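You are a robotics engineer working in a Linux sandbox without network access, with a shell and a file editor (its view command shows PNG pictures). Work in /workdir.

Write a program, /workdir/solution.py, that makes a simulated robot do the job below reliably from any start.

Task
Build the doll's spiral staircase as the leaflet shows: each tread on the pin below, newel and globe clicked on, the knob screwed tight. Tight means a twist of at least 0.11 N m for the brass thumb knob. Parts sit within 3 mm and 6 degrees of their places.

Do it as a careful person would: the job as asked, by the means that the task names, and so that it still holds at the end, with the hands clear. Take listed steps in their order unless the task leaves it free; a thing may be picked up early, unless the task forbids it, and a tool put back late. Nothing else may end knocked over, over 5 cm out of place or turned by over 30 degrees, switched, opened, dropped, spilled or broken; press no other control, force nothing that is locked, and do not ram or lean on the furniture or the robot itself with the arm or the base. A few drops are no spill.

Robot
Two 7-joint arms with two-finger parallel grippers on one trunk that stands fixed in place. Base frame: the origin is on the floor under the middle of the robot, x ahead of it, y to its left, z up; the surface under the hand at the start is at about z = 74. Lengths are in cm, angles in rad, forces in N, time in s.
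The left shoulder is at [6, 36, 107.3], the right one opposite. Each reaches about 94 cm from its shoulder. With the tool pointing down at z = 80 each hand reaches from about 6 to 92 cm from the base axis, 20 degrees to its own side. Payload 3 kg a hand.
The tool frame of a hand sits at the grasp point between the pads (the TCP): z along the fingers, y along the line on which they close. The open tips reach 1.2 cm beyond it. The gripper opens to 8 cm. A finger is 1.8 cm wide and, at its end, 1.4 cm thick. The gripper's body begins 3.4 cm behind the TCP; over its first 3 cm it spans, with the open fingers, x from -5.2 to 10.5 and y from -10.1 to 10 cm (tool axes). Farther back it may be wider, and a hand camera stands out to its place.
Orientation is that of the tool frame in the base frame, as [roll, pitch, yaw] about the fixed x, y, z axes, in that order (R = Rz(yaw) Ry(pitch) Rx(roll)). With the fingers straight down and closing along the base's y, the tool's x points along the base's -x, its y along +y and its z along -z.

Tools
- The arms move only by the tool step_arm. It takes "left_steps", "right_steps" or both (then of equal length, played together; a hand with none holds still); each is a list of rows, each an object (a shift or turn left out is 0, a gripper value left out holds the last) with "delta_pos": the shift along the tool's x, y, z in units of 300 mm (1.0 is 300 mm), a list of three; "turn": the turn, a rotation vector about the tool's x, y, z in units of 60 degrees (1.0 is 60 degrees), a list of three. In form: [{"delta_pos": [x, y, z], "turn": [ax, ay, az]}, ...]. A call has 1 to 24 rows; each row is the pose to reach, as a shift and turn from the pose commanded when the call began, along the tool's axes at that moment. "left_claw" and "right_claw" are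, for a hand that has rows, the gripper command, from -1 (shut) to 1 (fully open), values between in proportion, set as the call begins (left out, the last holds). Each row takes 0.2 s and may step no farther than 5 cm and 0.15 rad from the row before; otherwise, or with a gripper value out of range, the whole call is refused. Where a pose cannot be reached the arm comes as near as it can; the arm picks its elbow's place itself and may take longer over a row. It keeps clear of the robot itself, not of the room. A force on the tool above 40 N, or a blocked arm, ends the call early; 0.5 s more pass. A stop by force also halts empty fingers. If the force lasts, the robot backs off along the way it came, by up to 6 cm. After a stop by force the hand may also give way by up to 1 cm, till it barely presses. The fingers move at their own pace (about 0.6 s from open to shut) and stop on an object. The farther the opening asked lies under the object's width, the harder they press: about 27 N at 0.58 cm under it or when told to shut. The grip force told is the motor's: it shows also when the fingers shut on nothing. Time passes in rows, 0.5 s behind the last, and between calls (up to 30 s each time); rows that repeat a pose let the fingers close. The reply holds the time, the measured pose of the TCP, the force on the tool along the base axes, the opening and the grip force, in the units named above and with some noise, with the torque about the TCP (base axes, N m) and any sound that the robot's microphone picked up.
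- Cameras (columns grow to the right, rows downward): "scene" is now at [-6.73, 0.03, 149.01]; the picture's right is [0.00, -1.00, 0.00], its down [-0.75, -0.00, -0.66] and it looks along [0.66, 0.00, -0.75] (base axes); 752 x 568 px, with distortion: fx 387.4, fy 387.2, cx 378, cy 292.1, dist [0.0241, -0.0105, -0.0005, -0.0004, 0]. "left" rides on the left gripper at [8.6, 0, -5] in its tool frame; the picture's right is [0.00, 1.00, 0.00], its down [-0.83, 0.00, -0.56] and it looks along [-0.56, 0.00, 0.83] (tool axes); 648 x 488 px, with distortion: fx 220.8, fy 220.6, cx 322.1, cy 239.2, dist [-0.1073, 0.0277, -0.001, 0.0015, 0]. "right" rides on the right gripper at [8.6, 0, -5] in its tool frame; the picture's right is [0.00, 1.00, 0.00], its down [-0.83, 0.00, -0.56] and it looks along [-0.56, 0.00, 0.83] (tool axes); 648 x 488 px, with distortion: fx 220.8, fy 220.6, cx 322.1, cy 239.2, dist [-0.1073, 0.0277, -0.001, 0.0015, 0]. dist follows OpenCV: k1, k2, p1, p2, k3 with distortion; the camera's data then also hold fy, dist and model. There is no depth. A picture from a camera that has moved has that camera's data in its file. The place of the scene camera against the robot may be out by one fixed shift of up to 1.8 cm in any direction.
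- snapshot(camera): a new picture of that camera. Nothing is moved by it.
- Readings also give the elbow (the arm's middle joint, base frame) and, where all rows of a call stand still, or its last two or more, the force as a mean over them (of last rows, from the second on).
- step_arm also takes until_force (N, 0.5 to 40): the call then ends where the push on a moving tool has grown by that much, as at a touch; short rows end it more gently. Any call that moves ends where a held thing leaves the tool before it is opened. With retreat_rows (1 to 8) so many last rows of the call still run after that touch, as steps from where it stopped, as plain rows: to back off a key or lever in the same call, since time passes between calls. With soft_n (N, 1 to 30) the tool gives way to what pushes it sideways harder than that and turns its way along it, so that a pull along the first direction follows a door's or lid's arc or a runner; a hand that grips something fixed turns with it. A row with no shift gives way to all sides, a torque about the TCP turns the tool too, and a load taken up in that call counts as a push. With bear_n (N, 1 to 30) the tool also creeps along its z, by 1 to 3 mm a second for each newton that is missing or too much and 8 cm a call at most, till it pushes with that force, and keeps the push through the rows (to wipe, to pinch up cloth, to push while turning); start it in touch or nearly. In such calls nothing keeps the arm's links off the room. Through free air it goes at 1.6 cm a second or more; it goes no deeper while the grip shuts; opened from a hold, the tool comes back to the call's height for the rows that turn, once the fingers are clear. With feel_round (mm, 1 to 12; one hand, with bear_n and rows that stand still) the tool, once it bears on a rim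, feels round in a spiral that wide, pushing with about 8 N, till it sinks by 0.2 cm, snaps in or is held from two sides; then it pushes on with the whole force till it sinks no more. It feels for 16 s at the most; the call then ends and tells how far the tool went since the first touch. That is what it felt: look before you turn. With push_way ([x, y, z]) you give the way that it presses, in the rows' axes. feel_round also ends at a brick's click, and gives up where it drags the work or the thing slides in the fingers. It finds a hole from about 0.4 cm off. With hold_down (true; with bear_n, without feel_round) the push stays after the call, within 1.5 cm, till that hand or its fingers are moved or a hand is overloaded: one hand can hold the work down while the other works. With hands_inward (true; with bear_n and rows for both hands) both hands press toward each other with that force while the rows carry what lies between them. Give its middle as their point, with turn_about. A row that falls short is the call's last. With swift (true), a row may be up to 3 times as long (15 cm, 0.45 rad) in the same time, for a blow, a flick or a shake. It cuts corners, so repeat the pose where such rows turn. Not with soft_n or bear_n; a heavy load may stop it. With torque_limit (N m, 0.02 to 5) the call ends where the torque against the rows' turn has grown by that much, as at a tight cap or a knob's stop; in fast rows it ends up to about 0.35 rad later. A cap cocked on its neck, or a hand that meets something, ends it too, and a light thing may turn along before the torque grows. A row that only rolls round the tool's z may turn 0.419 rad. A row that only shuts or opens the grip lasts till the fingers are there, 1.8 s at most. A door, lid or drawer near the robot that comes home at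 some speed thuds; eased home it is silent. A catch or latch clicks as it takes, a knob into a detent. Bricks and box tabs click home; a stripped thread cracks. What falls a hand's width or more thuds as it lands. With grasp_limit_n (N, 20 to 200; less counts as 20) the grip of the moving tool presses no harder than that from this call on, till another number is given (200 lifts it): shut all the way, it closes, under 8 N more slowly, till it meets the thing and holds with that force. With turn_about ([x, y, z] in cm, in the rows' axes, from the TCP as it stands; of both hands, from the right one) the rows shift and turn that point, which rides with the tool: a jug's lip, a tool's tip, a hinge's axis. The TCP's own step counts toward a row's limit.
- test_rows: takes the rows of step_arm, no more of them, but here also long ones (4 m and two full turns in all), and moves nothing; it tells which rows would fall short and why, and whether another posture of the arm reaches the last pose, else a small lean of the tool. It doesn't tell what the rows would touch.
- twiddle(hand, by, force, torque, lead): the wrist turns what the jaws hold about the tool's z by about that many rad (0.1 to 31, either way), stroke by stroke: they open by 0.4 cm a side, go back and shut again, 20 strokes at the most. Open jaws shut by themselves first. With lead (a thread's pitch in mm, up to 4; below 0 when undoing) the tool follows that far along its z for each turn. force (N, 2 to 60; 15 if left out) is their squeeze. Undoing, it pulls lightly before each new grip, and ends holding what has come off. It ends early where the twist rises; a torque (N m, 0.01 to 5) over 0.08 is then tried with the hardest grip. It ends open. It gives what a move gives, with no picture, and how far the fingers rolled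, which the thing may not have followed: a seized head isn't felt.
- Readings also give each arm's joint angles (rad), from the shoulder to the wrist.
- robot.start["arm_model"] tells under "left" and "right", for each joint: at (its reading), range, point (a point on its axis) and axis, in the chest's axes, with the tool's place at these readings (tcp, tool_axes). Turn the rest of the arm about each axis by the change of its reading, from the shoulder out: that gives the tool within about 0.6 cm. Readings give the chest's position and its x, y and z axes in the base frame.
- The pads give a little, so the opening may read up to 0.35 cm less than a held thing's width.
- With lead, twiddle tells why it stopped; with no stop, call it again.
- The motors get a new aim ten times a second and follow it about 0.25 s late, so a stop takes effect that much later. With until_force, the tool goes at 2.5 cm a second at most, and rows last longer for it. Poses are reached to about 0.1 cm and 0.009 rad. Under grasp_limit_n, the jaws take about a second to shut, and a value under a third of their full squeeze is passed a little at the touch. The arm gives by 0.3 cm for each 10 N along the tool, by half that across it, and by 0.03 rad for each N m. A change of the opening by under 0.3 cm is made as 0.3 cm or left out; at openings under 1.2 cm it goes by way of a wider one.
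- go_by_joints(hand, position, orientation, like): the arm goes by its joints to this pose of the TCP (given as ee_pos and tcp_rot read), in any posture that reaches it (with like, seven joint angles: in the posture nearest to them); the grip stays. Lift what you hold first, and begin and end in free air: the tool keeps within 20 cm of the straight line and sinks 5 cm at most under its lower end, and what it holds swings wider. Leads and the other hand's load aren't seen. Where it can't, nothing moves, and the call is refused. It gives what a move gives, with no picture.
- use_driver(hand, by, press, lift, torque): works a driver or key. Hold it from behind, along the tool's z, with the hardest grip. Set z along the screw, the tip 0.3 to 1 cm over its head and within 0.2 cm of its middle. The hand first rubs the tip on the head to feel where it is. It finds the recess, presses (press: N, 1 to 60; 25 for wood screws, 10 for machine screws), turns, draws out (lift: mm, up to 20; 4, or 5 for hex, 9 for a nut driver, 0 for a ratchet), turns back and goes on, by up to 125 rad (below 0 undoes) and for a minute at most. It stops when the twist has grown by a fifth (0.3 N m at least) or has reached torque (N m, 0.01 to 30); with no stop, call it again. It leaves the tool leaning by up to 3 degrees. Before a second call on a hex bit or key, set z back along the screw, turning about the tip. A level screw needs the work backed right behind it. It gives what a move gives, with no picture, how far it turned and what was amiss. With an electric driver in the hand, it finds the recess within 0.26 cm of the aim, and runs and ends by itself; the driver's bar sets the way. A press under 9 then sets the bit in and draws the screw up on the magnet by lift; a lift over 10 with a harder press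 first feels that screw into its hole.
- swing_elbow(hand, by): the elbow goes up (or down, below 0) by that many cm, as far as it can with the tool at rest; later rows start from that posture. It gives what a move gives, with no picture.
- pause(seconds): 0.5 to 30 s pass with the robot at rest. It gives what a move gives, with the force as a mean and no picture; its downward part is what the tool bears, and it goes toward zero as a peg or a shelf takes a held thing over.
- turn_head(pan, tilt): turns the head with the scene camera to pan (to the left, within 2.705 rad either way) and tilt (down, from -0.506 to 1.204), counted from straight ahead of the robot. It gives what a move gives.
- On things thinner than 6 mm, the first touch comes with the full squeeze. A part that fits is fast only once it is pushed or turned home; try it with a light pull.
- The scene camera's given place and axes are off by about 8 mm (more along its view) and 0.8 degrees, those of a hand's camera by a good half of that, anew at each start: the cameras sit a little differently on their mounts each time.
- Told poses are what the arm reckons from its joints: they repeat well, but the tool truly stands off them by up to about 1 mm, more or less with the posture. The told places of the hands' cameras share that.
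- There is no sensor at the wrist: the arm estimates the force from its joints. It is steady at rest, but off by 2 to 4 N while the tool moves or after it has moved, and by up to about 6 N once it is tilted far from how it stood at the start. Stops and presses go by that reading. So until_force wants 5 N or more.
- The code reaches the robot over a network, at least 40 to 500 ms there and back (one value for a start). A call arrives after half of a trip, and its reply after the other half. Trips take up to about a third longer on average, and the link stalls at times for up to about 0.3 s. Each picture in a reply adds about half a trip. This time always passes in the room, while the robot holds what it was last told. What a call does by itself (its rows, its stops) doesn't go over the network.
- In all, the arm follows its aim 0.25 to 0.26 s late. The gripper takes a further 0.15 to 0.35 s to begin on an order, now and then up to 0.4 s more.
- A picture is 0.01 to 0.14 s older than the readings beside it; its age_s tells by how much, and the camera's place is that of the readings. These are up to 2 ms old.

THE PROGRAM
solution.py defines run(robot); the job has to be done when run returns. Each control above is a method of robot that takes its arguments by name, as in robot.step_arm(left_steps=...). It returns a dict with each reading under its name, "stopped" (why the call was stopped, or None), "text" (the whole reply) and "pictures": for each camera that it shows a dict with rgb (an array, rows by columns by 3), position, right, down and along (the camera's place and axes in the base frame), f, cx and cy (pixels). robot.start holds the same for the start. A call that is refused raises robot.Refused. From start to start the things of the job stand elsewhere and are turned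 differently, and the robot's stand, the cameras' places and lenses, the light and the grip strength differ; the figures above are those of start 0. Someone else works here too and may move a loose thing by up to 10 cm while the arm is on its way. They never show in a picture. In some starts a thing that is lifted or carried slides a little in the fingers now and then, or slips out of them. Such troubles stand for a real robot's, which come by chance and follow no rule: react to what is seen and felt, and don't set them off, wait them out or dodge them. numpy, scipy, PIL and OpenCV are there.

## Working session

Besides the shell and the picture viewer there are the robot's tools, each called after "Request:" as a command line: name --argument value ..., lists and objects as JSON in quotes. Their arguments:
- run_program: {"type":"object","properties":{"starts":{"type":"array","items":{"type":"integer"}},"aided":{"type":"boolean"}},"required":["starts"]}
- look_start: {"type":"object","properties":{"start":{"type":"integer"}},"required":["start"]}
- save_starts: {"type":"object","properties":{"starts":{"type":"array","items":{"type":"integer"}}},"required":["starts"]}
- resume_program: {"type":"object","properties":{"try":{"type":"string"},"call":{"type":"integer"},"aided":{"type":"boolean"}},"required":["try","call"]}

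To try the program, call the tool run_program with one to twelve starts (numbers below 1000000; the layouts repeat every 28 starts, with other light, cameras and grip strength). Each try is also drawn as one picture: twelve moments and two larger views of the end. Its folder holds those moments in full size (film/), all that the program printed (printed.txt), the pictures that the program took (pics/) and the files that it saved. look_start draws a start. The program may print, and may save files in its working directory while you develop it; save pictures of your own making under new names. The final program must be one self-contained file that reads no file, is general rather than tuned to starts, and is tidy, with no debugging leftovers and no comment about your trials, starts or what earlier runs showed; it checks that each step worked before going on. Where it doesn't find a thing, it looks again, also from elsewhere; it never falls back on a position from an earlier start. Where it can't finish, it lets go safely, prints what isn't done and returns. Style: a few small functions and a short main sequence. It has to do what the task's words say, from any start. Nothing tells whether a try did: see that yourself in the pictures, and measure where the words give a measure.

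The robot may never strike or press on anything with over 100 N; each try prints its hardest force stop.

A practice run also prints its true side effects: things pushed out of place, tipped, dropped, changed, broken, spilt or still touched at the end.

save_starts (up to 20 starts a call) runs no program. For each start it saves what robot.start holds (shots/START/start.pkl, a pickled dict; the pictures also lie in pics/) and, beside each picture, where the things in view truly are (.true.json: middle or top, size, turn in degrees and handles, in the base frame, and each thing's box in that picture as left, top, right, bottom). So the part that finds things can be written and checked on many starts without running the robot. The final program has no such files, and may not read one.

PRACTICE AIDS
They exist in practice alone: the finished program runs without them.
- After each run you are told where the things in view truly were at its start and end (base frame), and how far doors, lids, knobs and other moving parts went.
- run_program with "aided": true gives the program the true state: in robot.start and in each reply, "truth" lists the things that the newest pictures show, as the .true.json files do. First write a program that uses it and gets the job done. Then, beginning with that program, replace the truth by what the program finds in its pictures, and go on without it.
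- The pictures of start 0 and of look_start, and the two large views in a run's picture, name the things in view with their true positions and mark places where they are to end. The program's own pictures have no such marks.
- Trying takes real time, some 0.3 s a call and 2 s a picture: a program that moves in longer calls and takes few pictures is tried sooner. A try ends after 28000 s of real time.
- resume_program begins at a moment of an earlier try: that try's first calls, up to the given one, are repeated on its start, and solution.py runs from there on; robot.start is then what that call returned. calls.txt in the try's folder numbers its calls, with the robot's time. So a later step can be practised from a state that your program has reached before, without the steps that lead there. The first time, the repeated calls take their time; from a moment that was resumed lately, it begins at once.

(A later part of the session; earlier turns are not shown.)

```bash
cd /workdir && ls -la src dev && wc -l src/* && cat dev/build.py
```

```text
dev:
total 288
drwxr-xr-x  2 agent agent  4096 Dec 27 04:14 .
drwxr-xr-x 10 agent agent  4096 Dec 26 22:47 ..
-rw-r--r--  1 agent agent  2775 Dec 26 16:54 base.py
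-rw-r--r--  1 agent agent   359 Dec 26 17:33 build.py
-rw-r--r--  1 agent agent   993 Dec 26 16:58 cal0.py
-rw-r--r--  1 agent agent  2037 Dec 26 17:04 cal1.py
-rw-r--r--  1 agent agent   455 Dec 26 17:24 cal_s0.pkl
-rw-r--r--  1 agent agent   272 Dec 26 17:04 cal_start0.npy
-rw-r--r--  1 agent agent   993 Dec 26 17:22 cases.py
-rw-r--r--  1 agent agent   626 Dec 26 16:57 crop.py
-rw-r--r--  1 agent agent  2984 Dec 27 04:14 data.py
-rw-r--r--  1 agent agent  4042 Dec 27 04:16 devhooks.py
-rw-r--r--  1 agent agent   824 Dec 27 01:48 jn.py
-rw-r--r--  1 agent agent  5985 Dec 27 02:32 kin.py
-rw-r--r--  1 agent agent  2733 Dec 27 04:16 main.py
-rw-r--r--  1 agent agent  1076 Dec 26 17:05 meas.py
-rw-r--r--  1 agent agent   611 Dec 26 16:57 mont.py
-rw-r--r--  1 agent agent  1730 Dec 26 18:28 notes.py
-rw-r--r--  1 agent agent   236 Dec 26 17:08 sol.py
-rw-r--r--  1 agent agent 82306 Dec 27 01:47 sol_028.py
-rw-r--r--  1 agent agent 85679 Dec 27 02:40 sol_031.py
-rw-r--r--  1 agent agent   791 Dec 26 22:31 st.py
-rw-r--r--  1 agent agent   510 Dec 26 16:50 t1.py
-rw-r--r--  1 agent agent  1685 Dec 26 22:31 t9.py
-rw-r--r--  1 agent agent  1378 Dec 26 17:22 treadpar.py
-rw-r--r--  1 agent agent  2456 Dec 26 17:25 tune.py
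-rw-r--r--  1 agent agent  2668 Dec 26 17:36 x1.py
-rw-r--r--  1 agent agent  2153 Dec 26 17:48 x2.py
-rw-r--r--  1 agent agent  1503 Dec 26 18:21 x3.py
-rw-r--r--  1 agent agent  1986 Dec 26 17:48 x_exp.py
-rw-r--r--  1 agent agent  1587 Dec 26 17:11 x_survey.py

src:
total 108
drwxr-xr-x  2 agent agent  4096 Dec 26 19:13 .
drwxr-xr-x 10 agent agent  4096 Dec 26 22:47 ..
-rw-r--r--  1 agent agent  2562 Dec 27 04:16 p1_geometry.py
-rw-r--r--  1 agent agent  3198 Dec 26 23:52 p2_view.py
-rw-r--r--  1 agent agent  5652 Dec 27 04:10 p3_floor.py
-rw-r--r--  1 agent agent  5840 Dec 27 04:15 p4_models.py
-rw-r--r--  1 agent agent  6975 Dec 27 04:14 p5_fit.py
-rw-r--r--  1 agent agent  9419 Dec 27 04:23 p6_arm.py
-rw-r--r--  1 agent agent 11744 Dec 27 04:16 p7_room.py
-rw-r--r--  1 agent agent 11745 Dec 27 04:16 p7s_search.py
-rw-r--r--  1 agent agent 12865 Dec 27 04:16 p8_plan.py
-rw-r--r--  1 agent agent 16040 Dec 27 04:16 p9_hands.py
   99 src/p1_geometry.py
   73 src/p2_view.py
  115 src/p3_floor.py
  120 src/p4_models.py
  134 src/p5_fit.py
  186 src/p6_arm.py
  239 src/p7_room.py
  228 src/p7s_search.py
  267 src/p8_plan.py
  349 src/p9_hands.py
 1810 total
import glob,sys
def source(*extra):
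    s=''.join(open(f).read() for f in sorted(glob.glob('/workdir/src/p*.py')))
    for e in extra: s+='\n\n'+open(e if e.startswith('/') else '/workdir/dev/'+e).read()
    return s
if __name__=='__main__':
    s=source(*sys.argv[1:]).rstrip()+'\n';compile(s,'solution','exec')
    open('/workdir/solution.py','w').write(s)
```

```bash
cd /workdir && cat src/p1_geometry.py src/p2_view.py src/p3_floor.py
```

```text
"""Builds the doll's spiral staircase in the order of its leaflet.

Lengths are in cm. A pose is a 4 x 4 matrix in the robot's base frame. The
chequered floor calibrates the hand cameras; every part is then found by fitting
a model of its outline to pictures, on the table, in the hand and in its place.
"""
import contextlib
import copy
import itertools

import cv2
import numpy as np
from scipy.optimize import least_squares
from scipy.spatial import ConvexHull, cKDTree
from scipy.spatial.transform import Rotation

UP = np.array([0.0, 0.0, 1.0])
HANDS = ("left", "right")


class Trouble(Exception):
    """A step did not work out."""


# ---------------------------------------------------------------- geometry

def unit(v):
    v = np.asarray(v, float)
    return v / np.maximum(np.linalg.norm(v, axis=-1, keepdims=True), 1e-12)


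def pose(at=(0, 0, 0), axes=np.eye(3)):
    matrix = np.eye(4)
    matrix[:3, :3], matrix[:3, 3] = axes, at
    return matrix


def turn(vector):
    return Rotation.from_rotvec(vector).as_matrix()


def turn_vector(axes):
    return Rotation.from_matrix(axes).as_rotvec()


def about(axis, degrees):
    """The pose that turns about the x, y or z axis."""
    return pose(axes=turn(np.radians(degrees) * np.eye(3)["xyz".index(axis)]))


def shift(x=0.0, y=0.0, z=0.0):
    return pose((x, y, z))


def inverse(matrix):
    return pose(-matrix[:3, :3].T @ matrix[:3, 3], matrix[:3, :3].T)


def carry(matrix, points):
    return np.asarray(points, float) @ matrix[:3, :3].T + matrix[:3, 3]


def polar(radius, degrees, z=0.0):
    angle = np.radians(degrees)
    return np.stack(np.broadcast_arrays(radius * np.cos(angle), radius * np.sin(angle), z), -1)


def heading(matrix):
    return np.degrees(np.arctan2(matrix[1, 0], matrix[0, 0]))


def lean(matrix):
    return np.degrees(np.arccos(np.clip(matrix[2, 2], -1, 1)))


def wrap(degrees):
    return (degrees + 180) % 360 - 180


def apart(a, b):
    """Distance and angle (degrees) between two poses."""
    angle = np.linalg.norm(turn_vector(a[:3, :3].T @ b[:3, :3]))
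    return np.linalg.norm(a[:3, 3] - b[:3, 3]), np.degrees(angle)


def moved(matrix, by):
    return pose(matrix[:3, 3] + by, matrix[:3, :3])


def turn_onto(old, new):
    """The least turn that takes one direction to another."""
    return Rotation.align_vectors([new], [old])[0].as_matrix()


def tool(at, facing, tilt=0.0):
    """A tool pointing down, its camera toward `facing` and raised by `tilt` degrees."""
    return pose(at) @ about("z", facing) @ about("y", -tilt) @ about("x", 180)


# ---------------------------------------------------------------- pictures

CAMERA = np.array([8.6, 0, -5])


class View:
    """A picture, its camera and the pose of the hand that took it."""

    def __init__(self, picture, hand=None, tool_pose=None, opening=8.0):
        self.rgb = np.asarray(picture["rgb"], np.float32)
        self.hand, self.tool, self.opening = hand, tool_pose, opening
        self.focus = np.array([picture["f"], picture.get("fy", picture["f"])])
        self.centre = np.array([picture["cx"], picture["cy"]])
        self.dist = np.array(picture.get("dist", np.zeros(5)), float)
        u, _, vt = np.linalg.svd(np.c_[picture["right"], picture["down"], picture["along"]])
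        self.told = self.camera = pose(carry(tool_pose, CAMERA) if hand else picture["position"], u @ vt)

    def correct(self, mount):
        """Applies the error of the camera's mount: a shift and a turn."""
        self.camera = self.told @ pose(mount[:3], turn(mount[3:]))
        return self

    def balance(self, cast):
        """Takes the camera's colour cast out of a lightly smoothed copy."""
        self.smooth = cv2.GaussianBlur(self.rgb / np.float32(cast), (0, 0), 0.6)
        return self

    def from_tool(self, frame=np.eye(4)):
        """The same view in a frame that rides on its tool, where a held part stands still."""
        view = copy.copy(self)
        view.camera, view.tool = inverse(self.tool @ frame) @ self.camera, inverse(frame)
        return view

    @property
    def eye(self):
        return self.camera[:3, 3]

    def project(self, points):
        local = (np.asarray(points, float) - self.eye) @ self.camera[:3, :3]
        depth = np.maximum(local[..., 2], 0.3)
        x, y = np.clip(local[..., 0] / depth, -3, 3), np.clip(local[..., 1] / depth, -3, 3)
        k1, k2, p1, p2, k3 = self.dist
        r = x * x + y * y
        gain = 1 + r * (k1 + r * (k2 + r * k3))
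        bent = (x * gain + 2 * p1 * x * y + p2 * (r + 2 * x * x),
                y * gain + 2 * p2 * x * y + p1 * (r + 2 * y * y))
        return np.stack(bent, -1) * self.focus + self.centre

    def rays(self, pixels):
        flat = ((np.asarray(pixels, float) - self.centre) / self.focus).reshape(-1, 1, 2)
        xy = cv2.undistortPointsIter(flat, np.eye(3), self.dist, None, None, (3, 30, 1e-9))
        return unit(np.c_[xy[:, 0], np.ones(len(xy))] @ self.camera[:3, :3].T)

    def on_level(self, pixels, z):
        rays = self.rays(pixels)
        return self.eye + rays * (z - self.eye[2]) / np.minimum(rays[:, 2:], -1e-3)

    def inside(self, pixels, margin=0):
        size = np.array(self.rgb.shape[1::-1]) - 1
        return np.all((pixels >= margin) & (pixels <= size - margin), -1)


def sample(image, pixels):
    """Values of an image at a 2-d array of places; 0 outside it."""
    return cv2.remap(image, pixels.astype(np.float32), None, cv2.INTER_LINEAR)


def plan_view(view, image, frame, half, step):
    """An image laid flat on the x-y plane of a frame; rows run along its x."""
    x, y = np.meshgrid(*(np.arange(-h, h + step / 2, step) for h in half), indexing="ij")
    return sample(image, view.project(carry(frame, np.stack([x, y, 0 * x], -1))))


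# ---------------------------------------------------------------- the chequered floor

SQUARE = np.array([2.3125, 2.5])
FLOOR_HEIGHT = 2.3


def chequer(points):
    """+1 on a light square, -1 on a dark one, 0 beside the floor."""
    cells = np.floor(points / SQUARE)
    return np.where(np.all((cells >= -4) & (cells < 4), -1), 1 - 2 * (cells.sum(-1) % 2), 0)


def spot_floor(view, table_z):
    """How well the chequers show in a picture (0 to 1), and their rough pose."""
    step, half, reach = 0.4, np.array([48.0, 56.0]), 13.2
    middle = shift(65, 0, table_z + FLOOR_HEIGHT)
    light = np.log(plan_view(view, view.rgb.mean(2), middle, half, step) + 20)
    light = np.tanh(4 * (light - cv2.GaussianBlur(light, (0, 0), 2.5 / step)))
    line = np.arange(-reach, reach + step / 2, step)
    grid = np.stack(np.meshgrid(line, line, indexing="ij"), -1)
    best = (0.0, None)
    for yaw in range(-90, 90, 3):
        pattern = chequer(grid @ about("z", yaw)[:2, :2]).astype(np.float32)
        match = cv2.matchTemplate(light, pattern, cv2.TM_CCORR) / np.abs(pattern).sum()
        if match.max() > best[0]:
            at = np.array(np.unravel_index(match.argmax(), match.shape)) * step + reach - half
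            best = (match.max(), middle @ shift(*at) @ about("z", yaw))
    return best


def chequer_corners(view, floor):
    """The corners seen near their expected places: on the floor, and in the picture."""
    step, half, size, slack = 0.05, 10.0, 12, 18
    flat = plan_view(view, view.rgb.mean(2), floor, (half, half), step)
    signs = np.sign(np.arange(-size, size + 1, dtype=np.float32))
    corners, seen = [], []
    for cell in itertools.product(range(-3, 4), repeat=2):
        row, col = np.rint((cell * SQUARE + half) / step).astype(int)
        span = size + slack
        patch = flat[row - span:row + span + 1, col - span:col + span + 1]
        match = cv2.matchTemplate(patch, np.outer(signs, signs), cv2.TM_CCOEFF_NORMED)
        _, top, _, at = cv2.minMaxLoc(match * (-1) ** (sum(cell) % 2))
        if top > 0.82:
            guess = np.float32([[[col + at[0] - slack, row + at[1] - slack]]])
            exact = cv2.cornerSubPix(flat, guess, (8, 8), (-1, -1), (3, 30, 0.01))[0, 0]
            corners.append([*(cell * SQUARE), 0])
            seen.append([*(exact[::-1] * step - half), 0])
    return np.reshape(corners, (-1, 3)), view.project(carry(floor, np.reshape(seen, (-1, 3))))


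def spot_pads(views):
    """Where the point between the open pads lies in the frame of that hand's camera."""
    views = [view.from_tool() for view in views]
    for view in views:
        view.opening = None
    at, _ = fit(views, PADS, np.eye(4), (0.5, FIXED), WIDE)
    return carry(inverse(views[0].camera), at[:3, 3])


def calibrate(views, table_z):
    """The pose of the floor's middle and each hand camera's mounting error."""
    spotted = [(view, *spot_floor(view, table_z)) for view in views]
    rough = max(spotted, key=lambda entry: entry[1])[2]
    guesses = {view: floor if abs(heading(inverse(rough) @ floor)) < 90 else floor @ about("z", 180)
               for view, score, floor in spotted if score > 0.3 and apart(floor, rough)[0] < 2.2}

    def unpack(x):
        return rough @ pose(x[:3]) @ about("z", x[3]), dict(zip(HANDS, x[4:].reshape(2, 6)))

    def misfit(x):
        floor, mounts = unpack(x)
        errors = [(view.correct(mounts[view.hand]).project(carry(floor, corners)) - pixels).ravel()
                  for view, corners, pixels in seen]
        errors += [300 * (carry(view.correct(mounts[view.hand]).camera, at) - view.tool[:3, 3]) for view, at in pads]
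        return np.concatenate(errors + [x[4:] / np.tile([0.5] * 3 + [0.01] * 3, 2)])

    x, pads = np.zeros(16), []
    for _ in range(3):
        seen = [(view, *chequer_corners(view, floor)) for view, floor in guesses.items()]
        seen = [entry for entry in seen if len(entry[1]) >= 12]
        if any(sum(entry[0].hand == hand for entry in seen) < 3 for hand in HANDS):
            raise Trouble("the chequered floor does not show well enough")
        x = least_squares(misfit, x, loss="soft_l1", f_scale=0.5, x_scale="jac").x
        floor, mounts = unpack(x)
        guesses = {view.correct(mounts[view.hand]): floor for view in views}
        own = [[view for view in views if view.hand == hand] for hand in HANDS]
        pads = [(some[0], spot_pads(some)) for some in own]
    if np.median(np.abs(misfit(x))) > 0.8:
        raise Trouble("the pictures of the chequered floor disagree")
    return floor, mounts


def floor_near(views, floor):
    """The floor's pose as calibrated views show it near a guess; None if too few of its corners show."""
    seen = [(view, *chequer_corners(view, floor)) for view in views]
    seen = [(corners, view.on_level(pixels, floor[2, 3])) for view, corners, pixels in seen if len(corners) >= 6]
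    if sum(len(corners) for corners, _ in seen) < 16:
        return None
    corners, spots = map(np.concatenate, zip(*seen))

    def slid(x):
        return floor @ shift(*x[:2]) @ about("z", x[2])

    return slid(least_squares(lambda x: (carry(slid(x), corners) - spots).ravel(), np.zeros(3),
                              loss="soft_l1", f_scale=0.05).x)


def colour_cast(views, floor):
    """The tint of the floor's dark squares, as a camera sees them."""
    middles = (np.array(list(np.ndindex(8, 8))) - 3.5) * SQUARE
    dark = carry(floor, np.c_[middles, np.zeros(64)][chequer(middles) < 0])
    seen = np.concatenate([sample(view.rgb, view.project(dark)[None])[0][in_sight(view, dark)] for view in views])
    return np.median((seen + 1) / (seen[:, 1:2] + 1), 0)
```

```bash
cd /workdir && cat src/p4_models.py src/p5_fit.py
```

```text
# ---------------------------------------------------------------- the parts

# Mean and spread of log(red / green) and log(blue / green) under white light.
COLOURS = {"wood": ((0.28, -0.53), (0.09, 0.14)), "white": ((0.02, -0.09), (0.08, 0.10)),
           "mahogany": ((0.45, -0.22), (0.18, 0.22)), "clay": ((0.47, -0.36), (0.13, 0.16)),
           "leaf": ((-0.32, -0.50), (0.14, 0.22)), "brass": ((0.27, -1.15), (0.14, 0.40)),
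           "yellow": ((0.17, -0.80), (0.09, 0.20)), "shade": ((0.10, -0.20), (0.35, 0.50)),
           "bore": ((0.35, -1.00), (0.40, 0.70))}
HOLES = ("shade", "bore")

RISE, STEP_TURN, HOLE_RADIUS, RAIL_RADIUS = 1.6, 30.0, 5.6, 6.94


def lathe(profile, colour, at=(0, 0, 0)):
    """A convex turned piece from its (radius, height) profile."""
    rings = [polar(radius, np.arange(0, 360, 12 if radius > 0.3 else 36), z) for radius, z in profile]
    return np.concatenate(rings) + at, colour


def ball(radius, z, colour, lowest=-80):
    angles = np.radians(np.linspace(lowest, 85, 11))
    return lathe(zip(radius * np.cos(angles), z + radius * np.sin(angles)), colour)


def board(corners, colour="wood"):
    return np.array([(x, y, z) for x, y in corners for z in (0.0, 0.5)]), colour


def rail_height(degrees):
    return 5.75 + RISE * degrees / STEP_TURN


def railing(balusters, joints, height):
    """Balusters and the straight lengths of a handrail, by their angles about the hub."""
    pieces = [lathe([(0.17, 0.5), (0.17, height(a) - 0.15)], "white", polar(RAIL_RADIUS, a)) for a in balusters]
    for ends in zip(joints, joints[1:]):
        pieces.append((np.array([polar(RAIL_RADIUS + r, a, height(a) + z) for a in ends
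                                 for r in (-0.15, 0.15) for z in (-0.17, 0.17)]), "mahogany"))
    return pieces


def hub_and_hole():
    return [lathe([(0.23, 0.5)], "shade", (HOLE_RADIUS, 0, 0)),
            lathe([(0.93, 0), (0.93, RISE)], "white"), lathe([(0.37, RISE)], "shade")]


def thinned(points, spacing):
    return points[np.unique(np.floor(points / spacing), axis=0, return_index=True)[1]]


def filled(corners):
    """Points all over a convex piece."""
    corners = thinned(corners, 0.25)
    shares = np.linspace(0, 1, int(np.ptp(corners, axis=0).max() / 0.4) + 2)[:, None, None, None]
    return thinned(np.r_[corners, (shares * corners + (1 - shares) * corners[:, None]).reshape(-1, 3)], 0.55)


class Model:
    """A part as convex pieces, the lower first, with the origin in the middle of its foot."""

    def __init__(self, name, pieces):
        self.name, self.pieces = name, pieces
        self.points = np.concatenate([corners for corners, _ in pieces])
        self.cloud = np.concatenate([filled(corners) for corners, _ in pieces])
        self.middle = (self.points.min(0) + self.points.max(0)) / 2
        self.round = np.linalg.norm(self.middle[:2]) < 0.1
        # Points in the pieces that are thick and low enough to show from afar, by their colour.
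        thick = [(filled(corners), colour) for corners, colour in pieces
                 if np.ptp(corners[:, :2], axis=0).min() > 0.95 and corners[:, 2].min() < 5.5]
        self.bulk = {colour: thinned(np.concatenate([points for points, own in thick if own == colour]), 0.7)
                     for _, colour in thick}


BOSS = polar(HOLE_RADIUS, STEP_TURN)
TREAD = Model("tread", [
    board([(0.88, -0.14), (4.9, -0.71), (6.3, -0.68), (6.32, 1.0), (5.75, 2.9), (5.12, 3.84), (0.74, 0.57)]),
    board([(6.0, 0.96), (7.07, 1.08), (6.39, 3.27), (5.4, 2.6)]),
    *hub_and_hole(),
    lathe([(0.29, 0.5), (0.29, 1.35)], "white", BOSS), lathe([(0.29, 1.35), (0.44, RISE)], "white", BOSS),
    lathe([(0.16, RISE), (0.16, 2.3), (0.06, 2.45)], "brass", BOSS),
    *railing((11, 18, 25), (1.3, 15, 28.7), rail_height)])
LANDING = Model("landing", [
    board([(0.88, -0.14), (4.9, -0.71), (6.3, -0.68), (6.32, 1.0), (5.75, 2.9), (2.55, 6.03), (0.36, 0.86)]),
    board([(6.0, 0.96), (7.07, 1.08), (6.65, 2.6), (5.15, 4.95), (3.82, 6.04), (3.3, 5.0)]),
    *hub_and_hole(),
    *railing(range(11, 54, 7), (1.3, 15, 30, 45, 58.7), lambda a: rail_height(min(a, 30)))])
NEWEL = Model("newel", [
    lathe([(0.7, 0), (0.72, 1.25), (0.55, 1.65)], "white"),
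    lathe([(0.49, 1.65), (0.61, 3.0), (0.61, 4.6), (0.42, 5.6)], "white"),
    lathe([(0.42, 5.6), (0.66, 5.9), (0.68, 6.3)], "white"),
    lathe([(0.22, 6.3), (0.22, 6.8), (0.13, 7.0)], "brass")])
GLOBE = Model("globe", [lathe([(0.33, 0.06)], "bore"), ball(0.9, 0.92, "yellow")])
TOPIARY = Model("topiary", [
    lathe([(0.97, 0), (1.19, 1.7), (1.17, 2.0)], "clay"), ball(1.18, 3.96, "leaf")])
COLLAR = Model("collar", [
    lathe([(0.86, 0), (0.88, 0.25), (0.64, 1.0)], "mahogany"),
    lathe([(0.64, 1.0), (0.88, 1.85), (0.88, 2.0)], "mahogany"), lathe([(0.38, 2.0)], "shade")])
KNOB = Model("knob", [
    lathe([(0.33, 0)], "bore"),
    lathe([(0.4, 0), (1.2, 0.27), (1.2, 1.38), (0.87, 1.75), (0.3, 2.08)], "brass"),
    lathe([(0.26, 2.08), (0.13, 2.57)], "brass")])
SMALL = (GLOBE, COLLAR, KNOB)

# The base, in the frame of the floor's middle.
ROD_FOOT, NEWEL_FOOT, RING_FOOT = (0.8, 0, 0), (-7.72, 2.6, 0), (7.0, 7.8, 0)
ROD_LENGTH, PIN_LENGTH = 22.25, 0.9
ROD = Model("rod", [lathe([(0.35, 0), (0.35, ROD_LENGTH)], "brass")])
PIN = Model("pin", [lathe([(0.24, 0), (0.24, 0.77), (0.1, 0.92)], "brass")])
RING = Model("ring", [lathe([(1.48, 0), (1.48, 0.37)], "brass")])
# The dark pads of the fully open gripper, in the tool's frame.
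PADS = Model("pads", [(np.array(list(itertools.product((-0.86, 0.86), sides, (-0.635, 0.855)))), "shade")
                      for sides in ((-4.91, -4.01), (4.01, 4.91))])


def rod_tip(length):
    """The top of the rod, as far as it is bare."""
    shank = lathe([(0.35, -length), (0.35, -0.95)], "brass")
    return Model("rod", [shank, lathe([(0.26, -0.95), (0.26, 0)], "brass")])


# ---------------------------------------------------------------- fitting a model to pictures

FIXED, WIDE, GOOD_FIT = 1e-4, (8, 6, 4, 3, 2, 2), 0.26


def likeness(rgb, colour):
    """How much white-balanced pixels look like a colour, from 0 to 1."""
    mean, spread = COLOURS[colour]
    logs = np.log(rgb + 3)
    red, blue = logs[..., 0] - logs[..., 1], logs[..., 2] - logs[..., 1]
    return np.exp(-0.5 * (((red - mean[0]) / spread[0]) ** 2 + ((blue - mean[1]) / spread[1]) ** 2))


def finger_boxes(opening):
    """Middle and half size, in the tool's frame, of each finger's tip and root."""
    return [box for side in (-1, 1) for box in (((0, side * (opening / 2 + 0.7), 0.1), (0.95, 0.7, 1.1)),
                                                ((0, side * (opening / 2 + 1.8), -2.3), (1.05, 1.2, 1.3)))]


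def in_sight(view, points):
    """Which points lie in the picture and are not hidden by the hand that took it."""
    seen = view.inside(view.project(points), 4)
    to_tool = inverse(view.tool)
    eye = carry(to_tool, view.eye)
    slope = 1 / (carry(to_tool, points) - eye + 1e-9)
    fingers = [] if view.opening is None else finger_boxes(view.opening)
    for middle, half in fingers + [((0, 0, -13.4), (2.0, 30, 10))]:
        faces = [(np.array(middle) + sign * (np.array(half) + 0.12) - eye) * slope for sign in (-1, 1)]
        enters, leaves = np.minimum(*faces).max(-1), np.maximum(*faces).min(-1)
        seen &= (enters > leaves) | (enters > 1) | (leaves < 0)
    return seen


def outline(view, model, at):
    """Points on the model's visible colour edges, their outward directions and their colours."""
    zoom, spacing = 3, 1.5
    pixels = [view.project(carry(at, corners)) for corners, _ in model.pieces]
    low = np.concatenate(pixels).min(0) - 3
    size = np.minimum(np.concatenate(pixels).max(0) + 3 - low, 500)
    canvas = np.zeros(np.ceil(size[::-1] * zoom).astype(int), np.uint8)
    points, normals, inks = [], [], []
    order = range(len(pixels)) if carry(inverse(at), view.eye)[2] > 0 else reversed(range(len(pixels)))
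    for index in order:
        (corners, colour), flat = model.pieces[index], pixels[index]
        ink = list(COLOURS).index(colour) + 1
        hull = cv2.convexHull(np.float32(flat), returnPoints=False)[:, 0]
        cv2.fillConvexPoly(canvas, np.int32((flat[hull] - low) * zoom * 8), ink, shift=3)
        following = np.roll(hull, -1)
        sides = flat[following] - flat[hull]
        ends = np.cumsum(np.linalg.norm(sides, axis=1))
        along = np.arange(0.5, min(ends[-1], 1500), spacing)
        side = np.searchsorted(ends, along)
        back = ((ends[side] - along) / np.linalg.norm(sides[side], axis=1))[:, None]
        points.append(corners[following[side]] * (1 - back) + corners[hull[side]] * back)
        normals.append(unit(sides[side] @ [[0, -1], [1, 0]]))
        inks.append(np.full(len(side), ink))
    points, normals, inks = (np.concatenate(a) for a in (points, normals, inks))
    spots = view.project(carry(at, points))

    def ink_at(offset):
        cols, rows = np.rint((spots + offset * normals - low) * zoom).astype(int).T
        return canvas[np.clip(rows, 0, len(canvas) - 1), np.clip(cols, 0, canvas.shape[1] - 1)]

    keep = (ink_at(-0.7) == inks) & (ink_at(0.7) != inks) & (ink_at(1.6) != inks)
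    keep &= in_sight(view, carry(at, points))
    return points[keep], normals[keep], inks[keep] - 1


def edges(view, spots, normals, colours, reach):
    """How far out from each spot the edge of its colour lies, in pixels, and how clear it is."""
    offsets = np.arange(-reach - 3, reach + 3.1, 0.5)
    strips = sample(view.smooth, spots[:, None] + offsets[:, None] * normals[:, None])
    tones = strips @ np.float32([[0.25, 0.7, 0.4], [0.25, 0, -0.8], [0.25, -0.7, 0.4]])
    change = np.gradient(tones, 0.5, axis=1)
    slope = np.linalg.norm(change, axis=2) / (0.5 * tones[..., 0] + 25)

    def out(values, pixels):
        return np.roll(values, -int(2 * pixels), 1)[:, 6:-6]

    middle, offsets = out(slope, 0), offsets[6:-6]
    score = (middle >= out(slope, -0.5)) * (middle > out(slope, 0.5)) * np.tanh(middle / 0.15)
    for index in np.unique(colours):
        name, rows = list(COLOURS)[index], colours == index
        fits, darker = likeness(strips[rows], name), out(change[rows, :, 0], 0) > 0
        # A bright background bleeds into a dark part and a glossy rim mirrors it: their colours are read farther in.
        within = np.maximum.reduce([out(fits, -1), out(fits, -1.5), out(fits, -3) * (darker | (name == "yellow"))])
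        score[rows] *= (0.1 + 0.9 * within) * (darker if name in HOLES else 1 - 0.6 * out(fits, 1.5))
        score[rows] *= np.where(darker | (name != "mahogany"), 1, 0.5)
    best = (score * np.exp(-0.5 * (offsets / reach) ** 2)).argmax(1)
    rows = np.arange(len(spots))
    before, peak, after = (slope[rows, best + k] for k in (5, 6, 7))
    fine = np.clip(0.25 * (after - before) / np.maximum(2 * peak - before - after, 1e-6), -0.25, 0.25)
    return offsets[best] + fine, score[rows, best]


def nudged(at, model, change):
    """A pose shifted and turned about the model's middle."""
    middle = carry(at, model.middle)
    axes = turn(change[3:]) @ at[:3, :3]
    return pose(middle + change[:3] - axes @ model.middle, axes)


def fit(views, model, guess, slack=(1.0, 0.3), reaches=(5, 4, 3, 2, 2), tally=np.mean):
    """The pose near a guess at which a model's outline suits the views, and how well (0 to 1).

    `slack` is how far the guess may be off, in cm and rad: one value each, or three.
    """
    stiffness = np.diag(np.concatenate([np.broadcast_to(s, 3) for s in slack]) ** -2.0)
    at, quality = guess, 0.0
    for reach in reaches:
        effects, gaps, weights = [], [], []
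        for view in views:
            points, normals, colours = outline(view, model, at)
            if len(points) < 8:
                continue
            spots = view.project(carry(at, points))
            gap, weight = edges(view, spots, normals, colours, reach)
            shifted = [view.project(carry(nudged(at, model, 1e-3 * way), points)) for way in np.eye(6)]
            effects.append(np.sum((shifted - spots) * normals, 2).T * 1e3)
            gaps.append(gap)
            weights.append(weight)
        if not gaps:
            return guess, 0.0
        effect, gap, weight = (np.concatenate(a) for a in (effects, gaps, weights))
        drift = np.r_[carry(at, model.middle) - carry(guess, model.middle), turn_vector(at[:3, :3] @ guess[:3, :3].T)]
        change = np.zeros(6)
        for tolerance in np.geomspace(0.7 * reach, 0.3 * reach, 5):
            trust = weight / (1 + ((gap - effect @ change) / tolerance) ** 2) ** 2 / reach
            change = np.linalg.solve(effect.T * trust @ effect + stiffness, effect.T * trust @ gap - stiffness @ drift)
        at = nudged(at, model, change)
        quality = tally(weight / (1 + (gap - effect @ change) ** 4))
    return at, quality
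```

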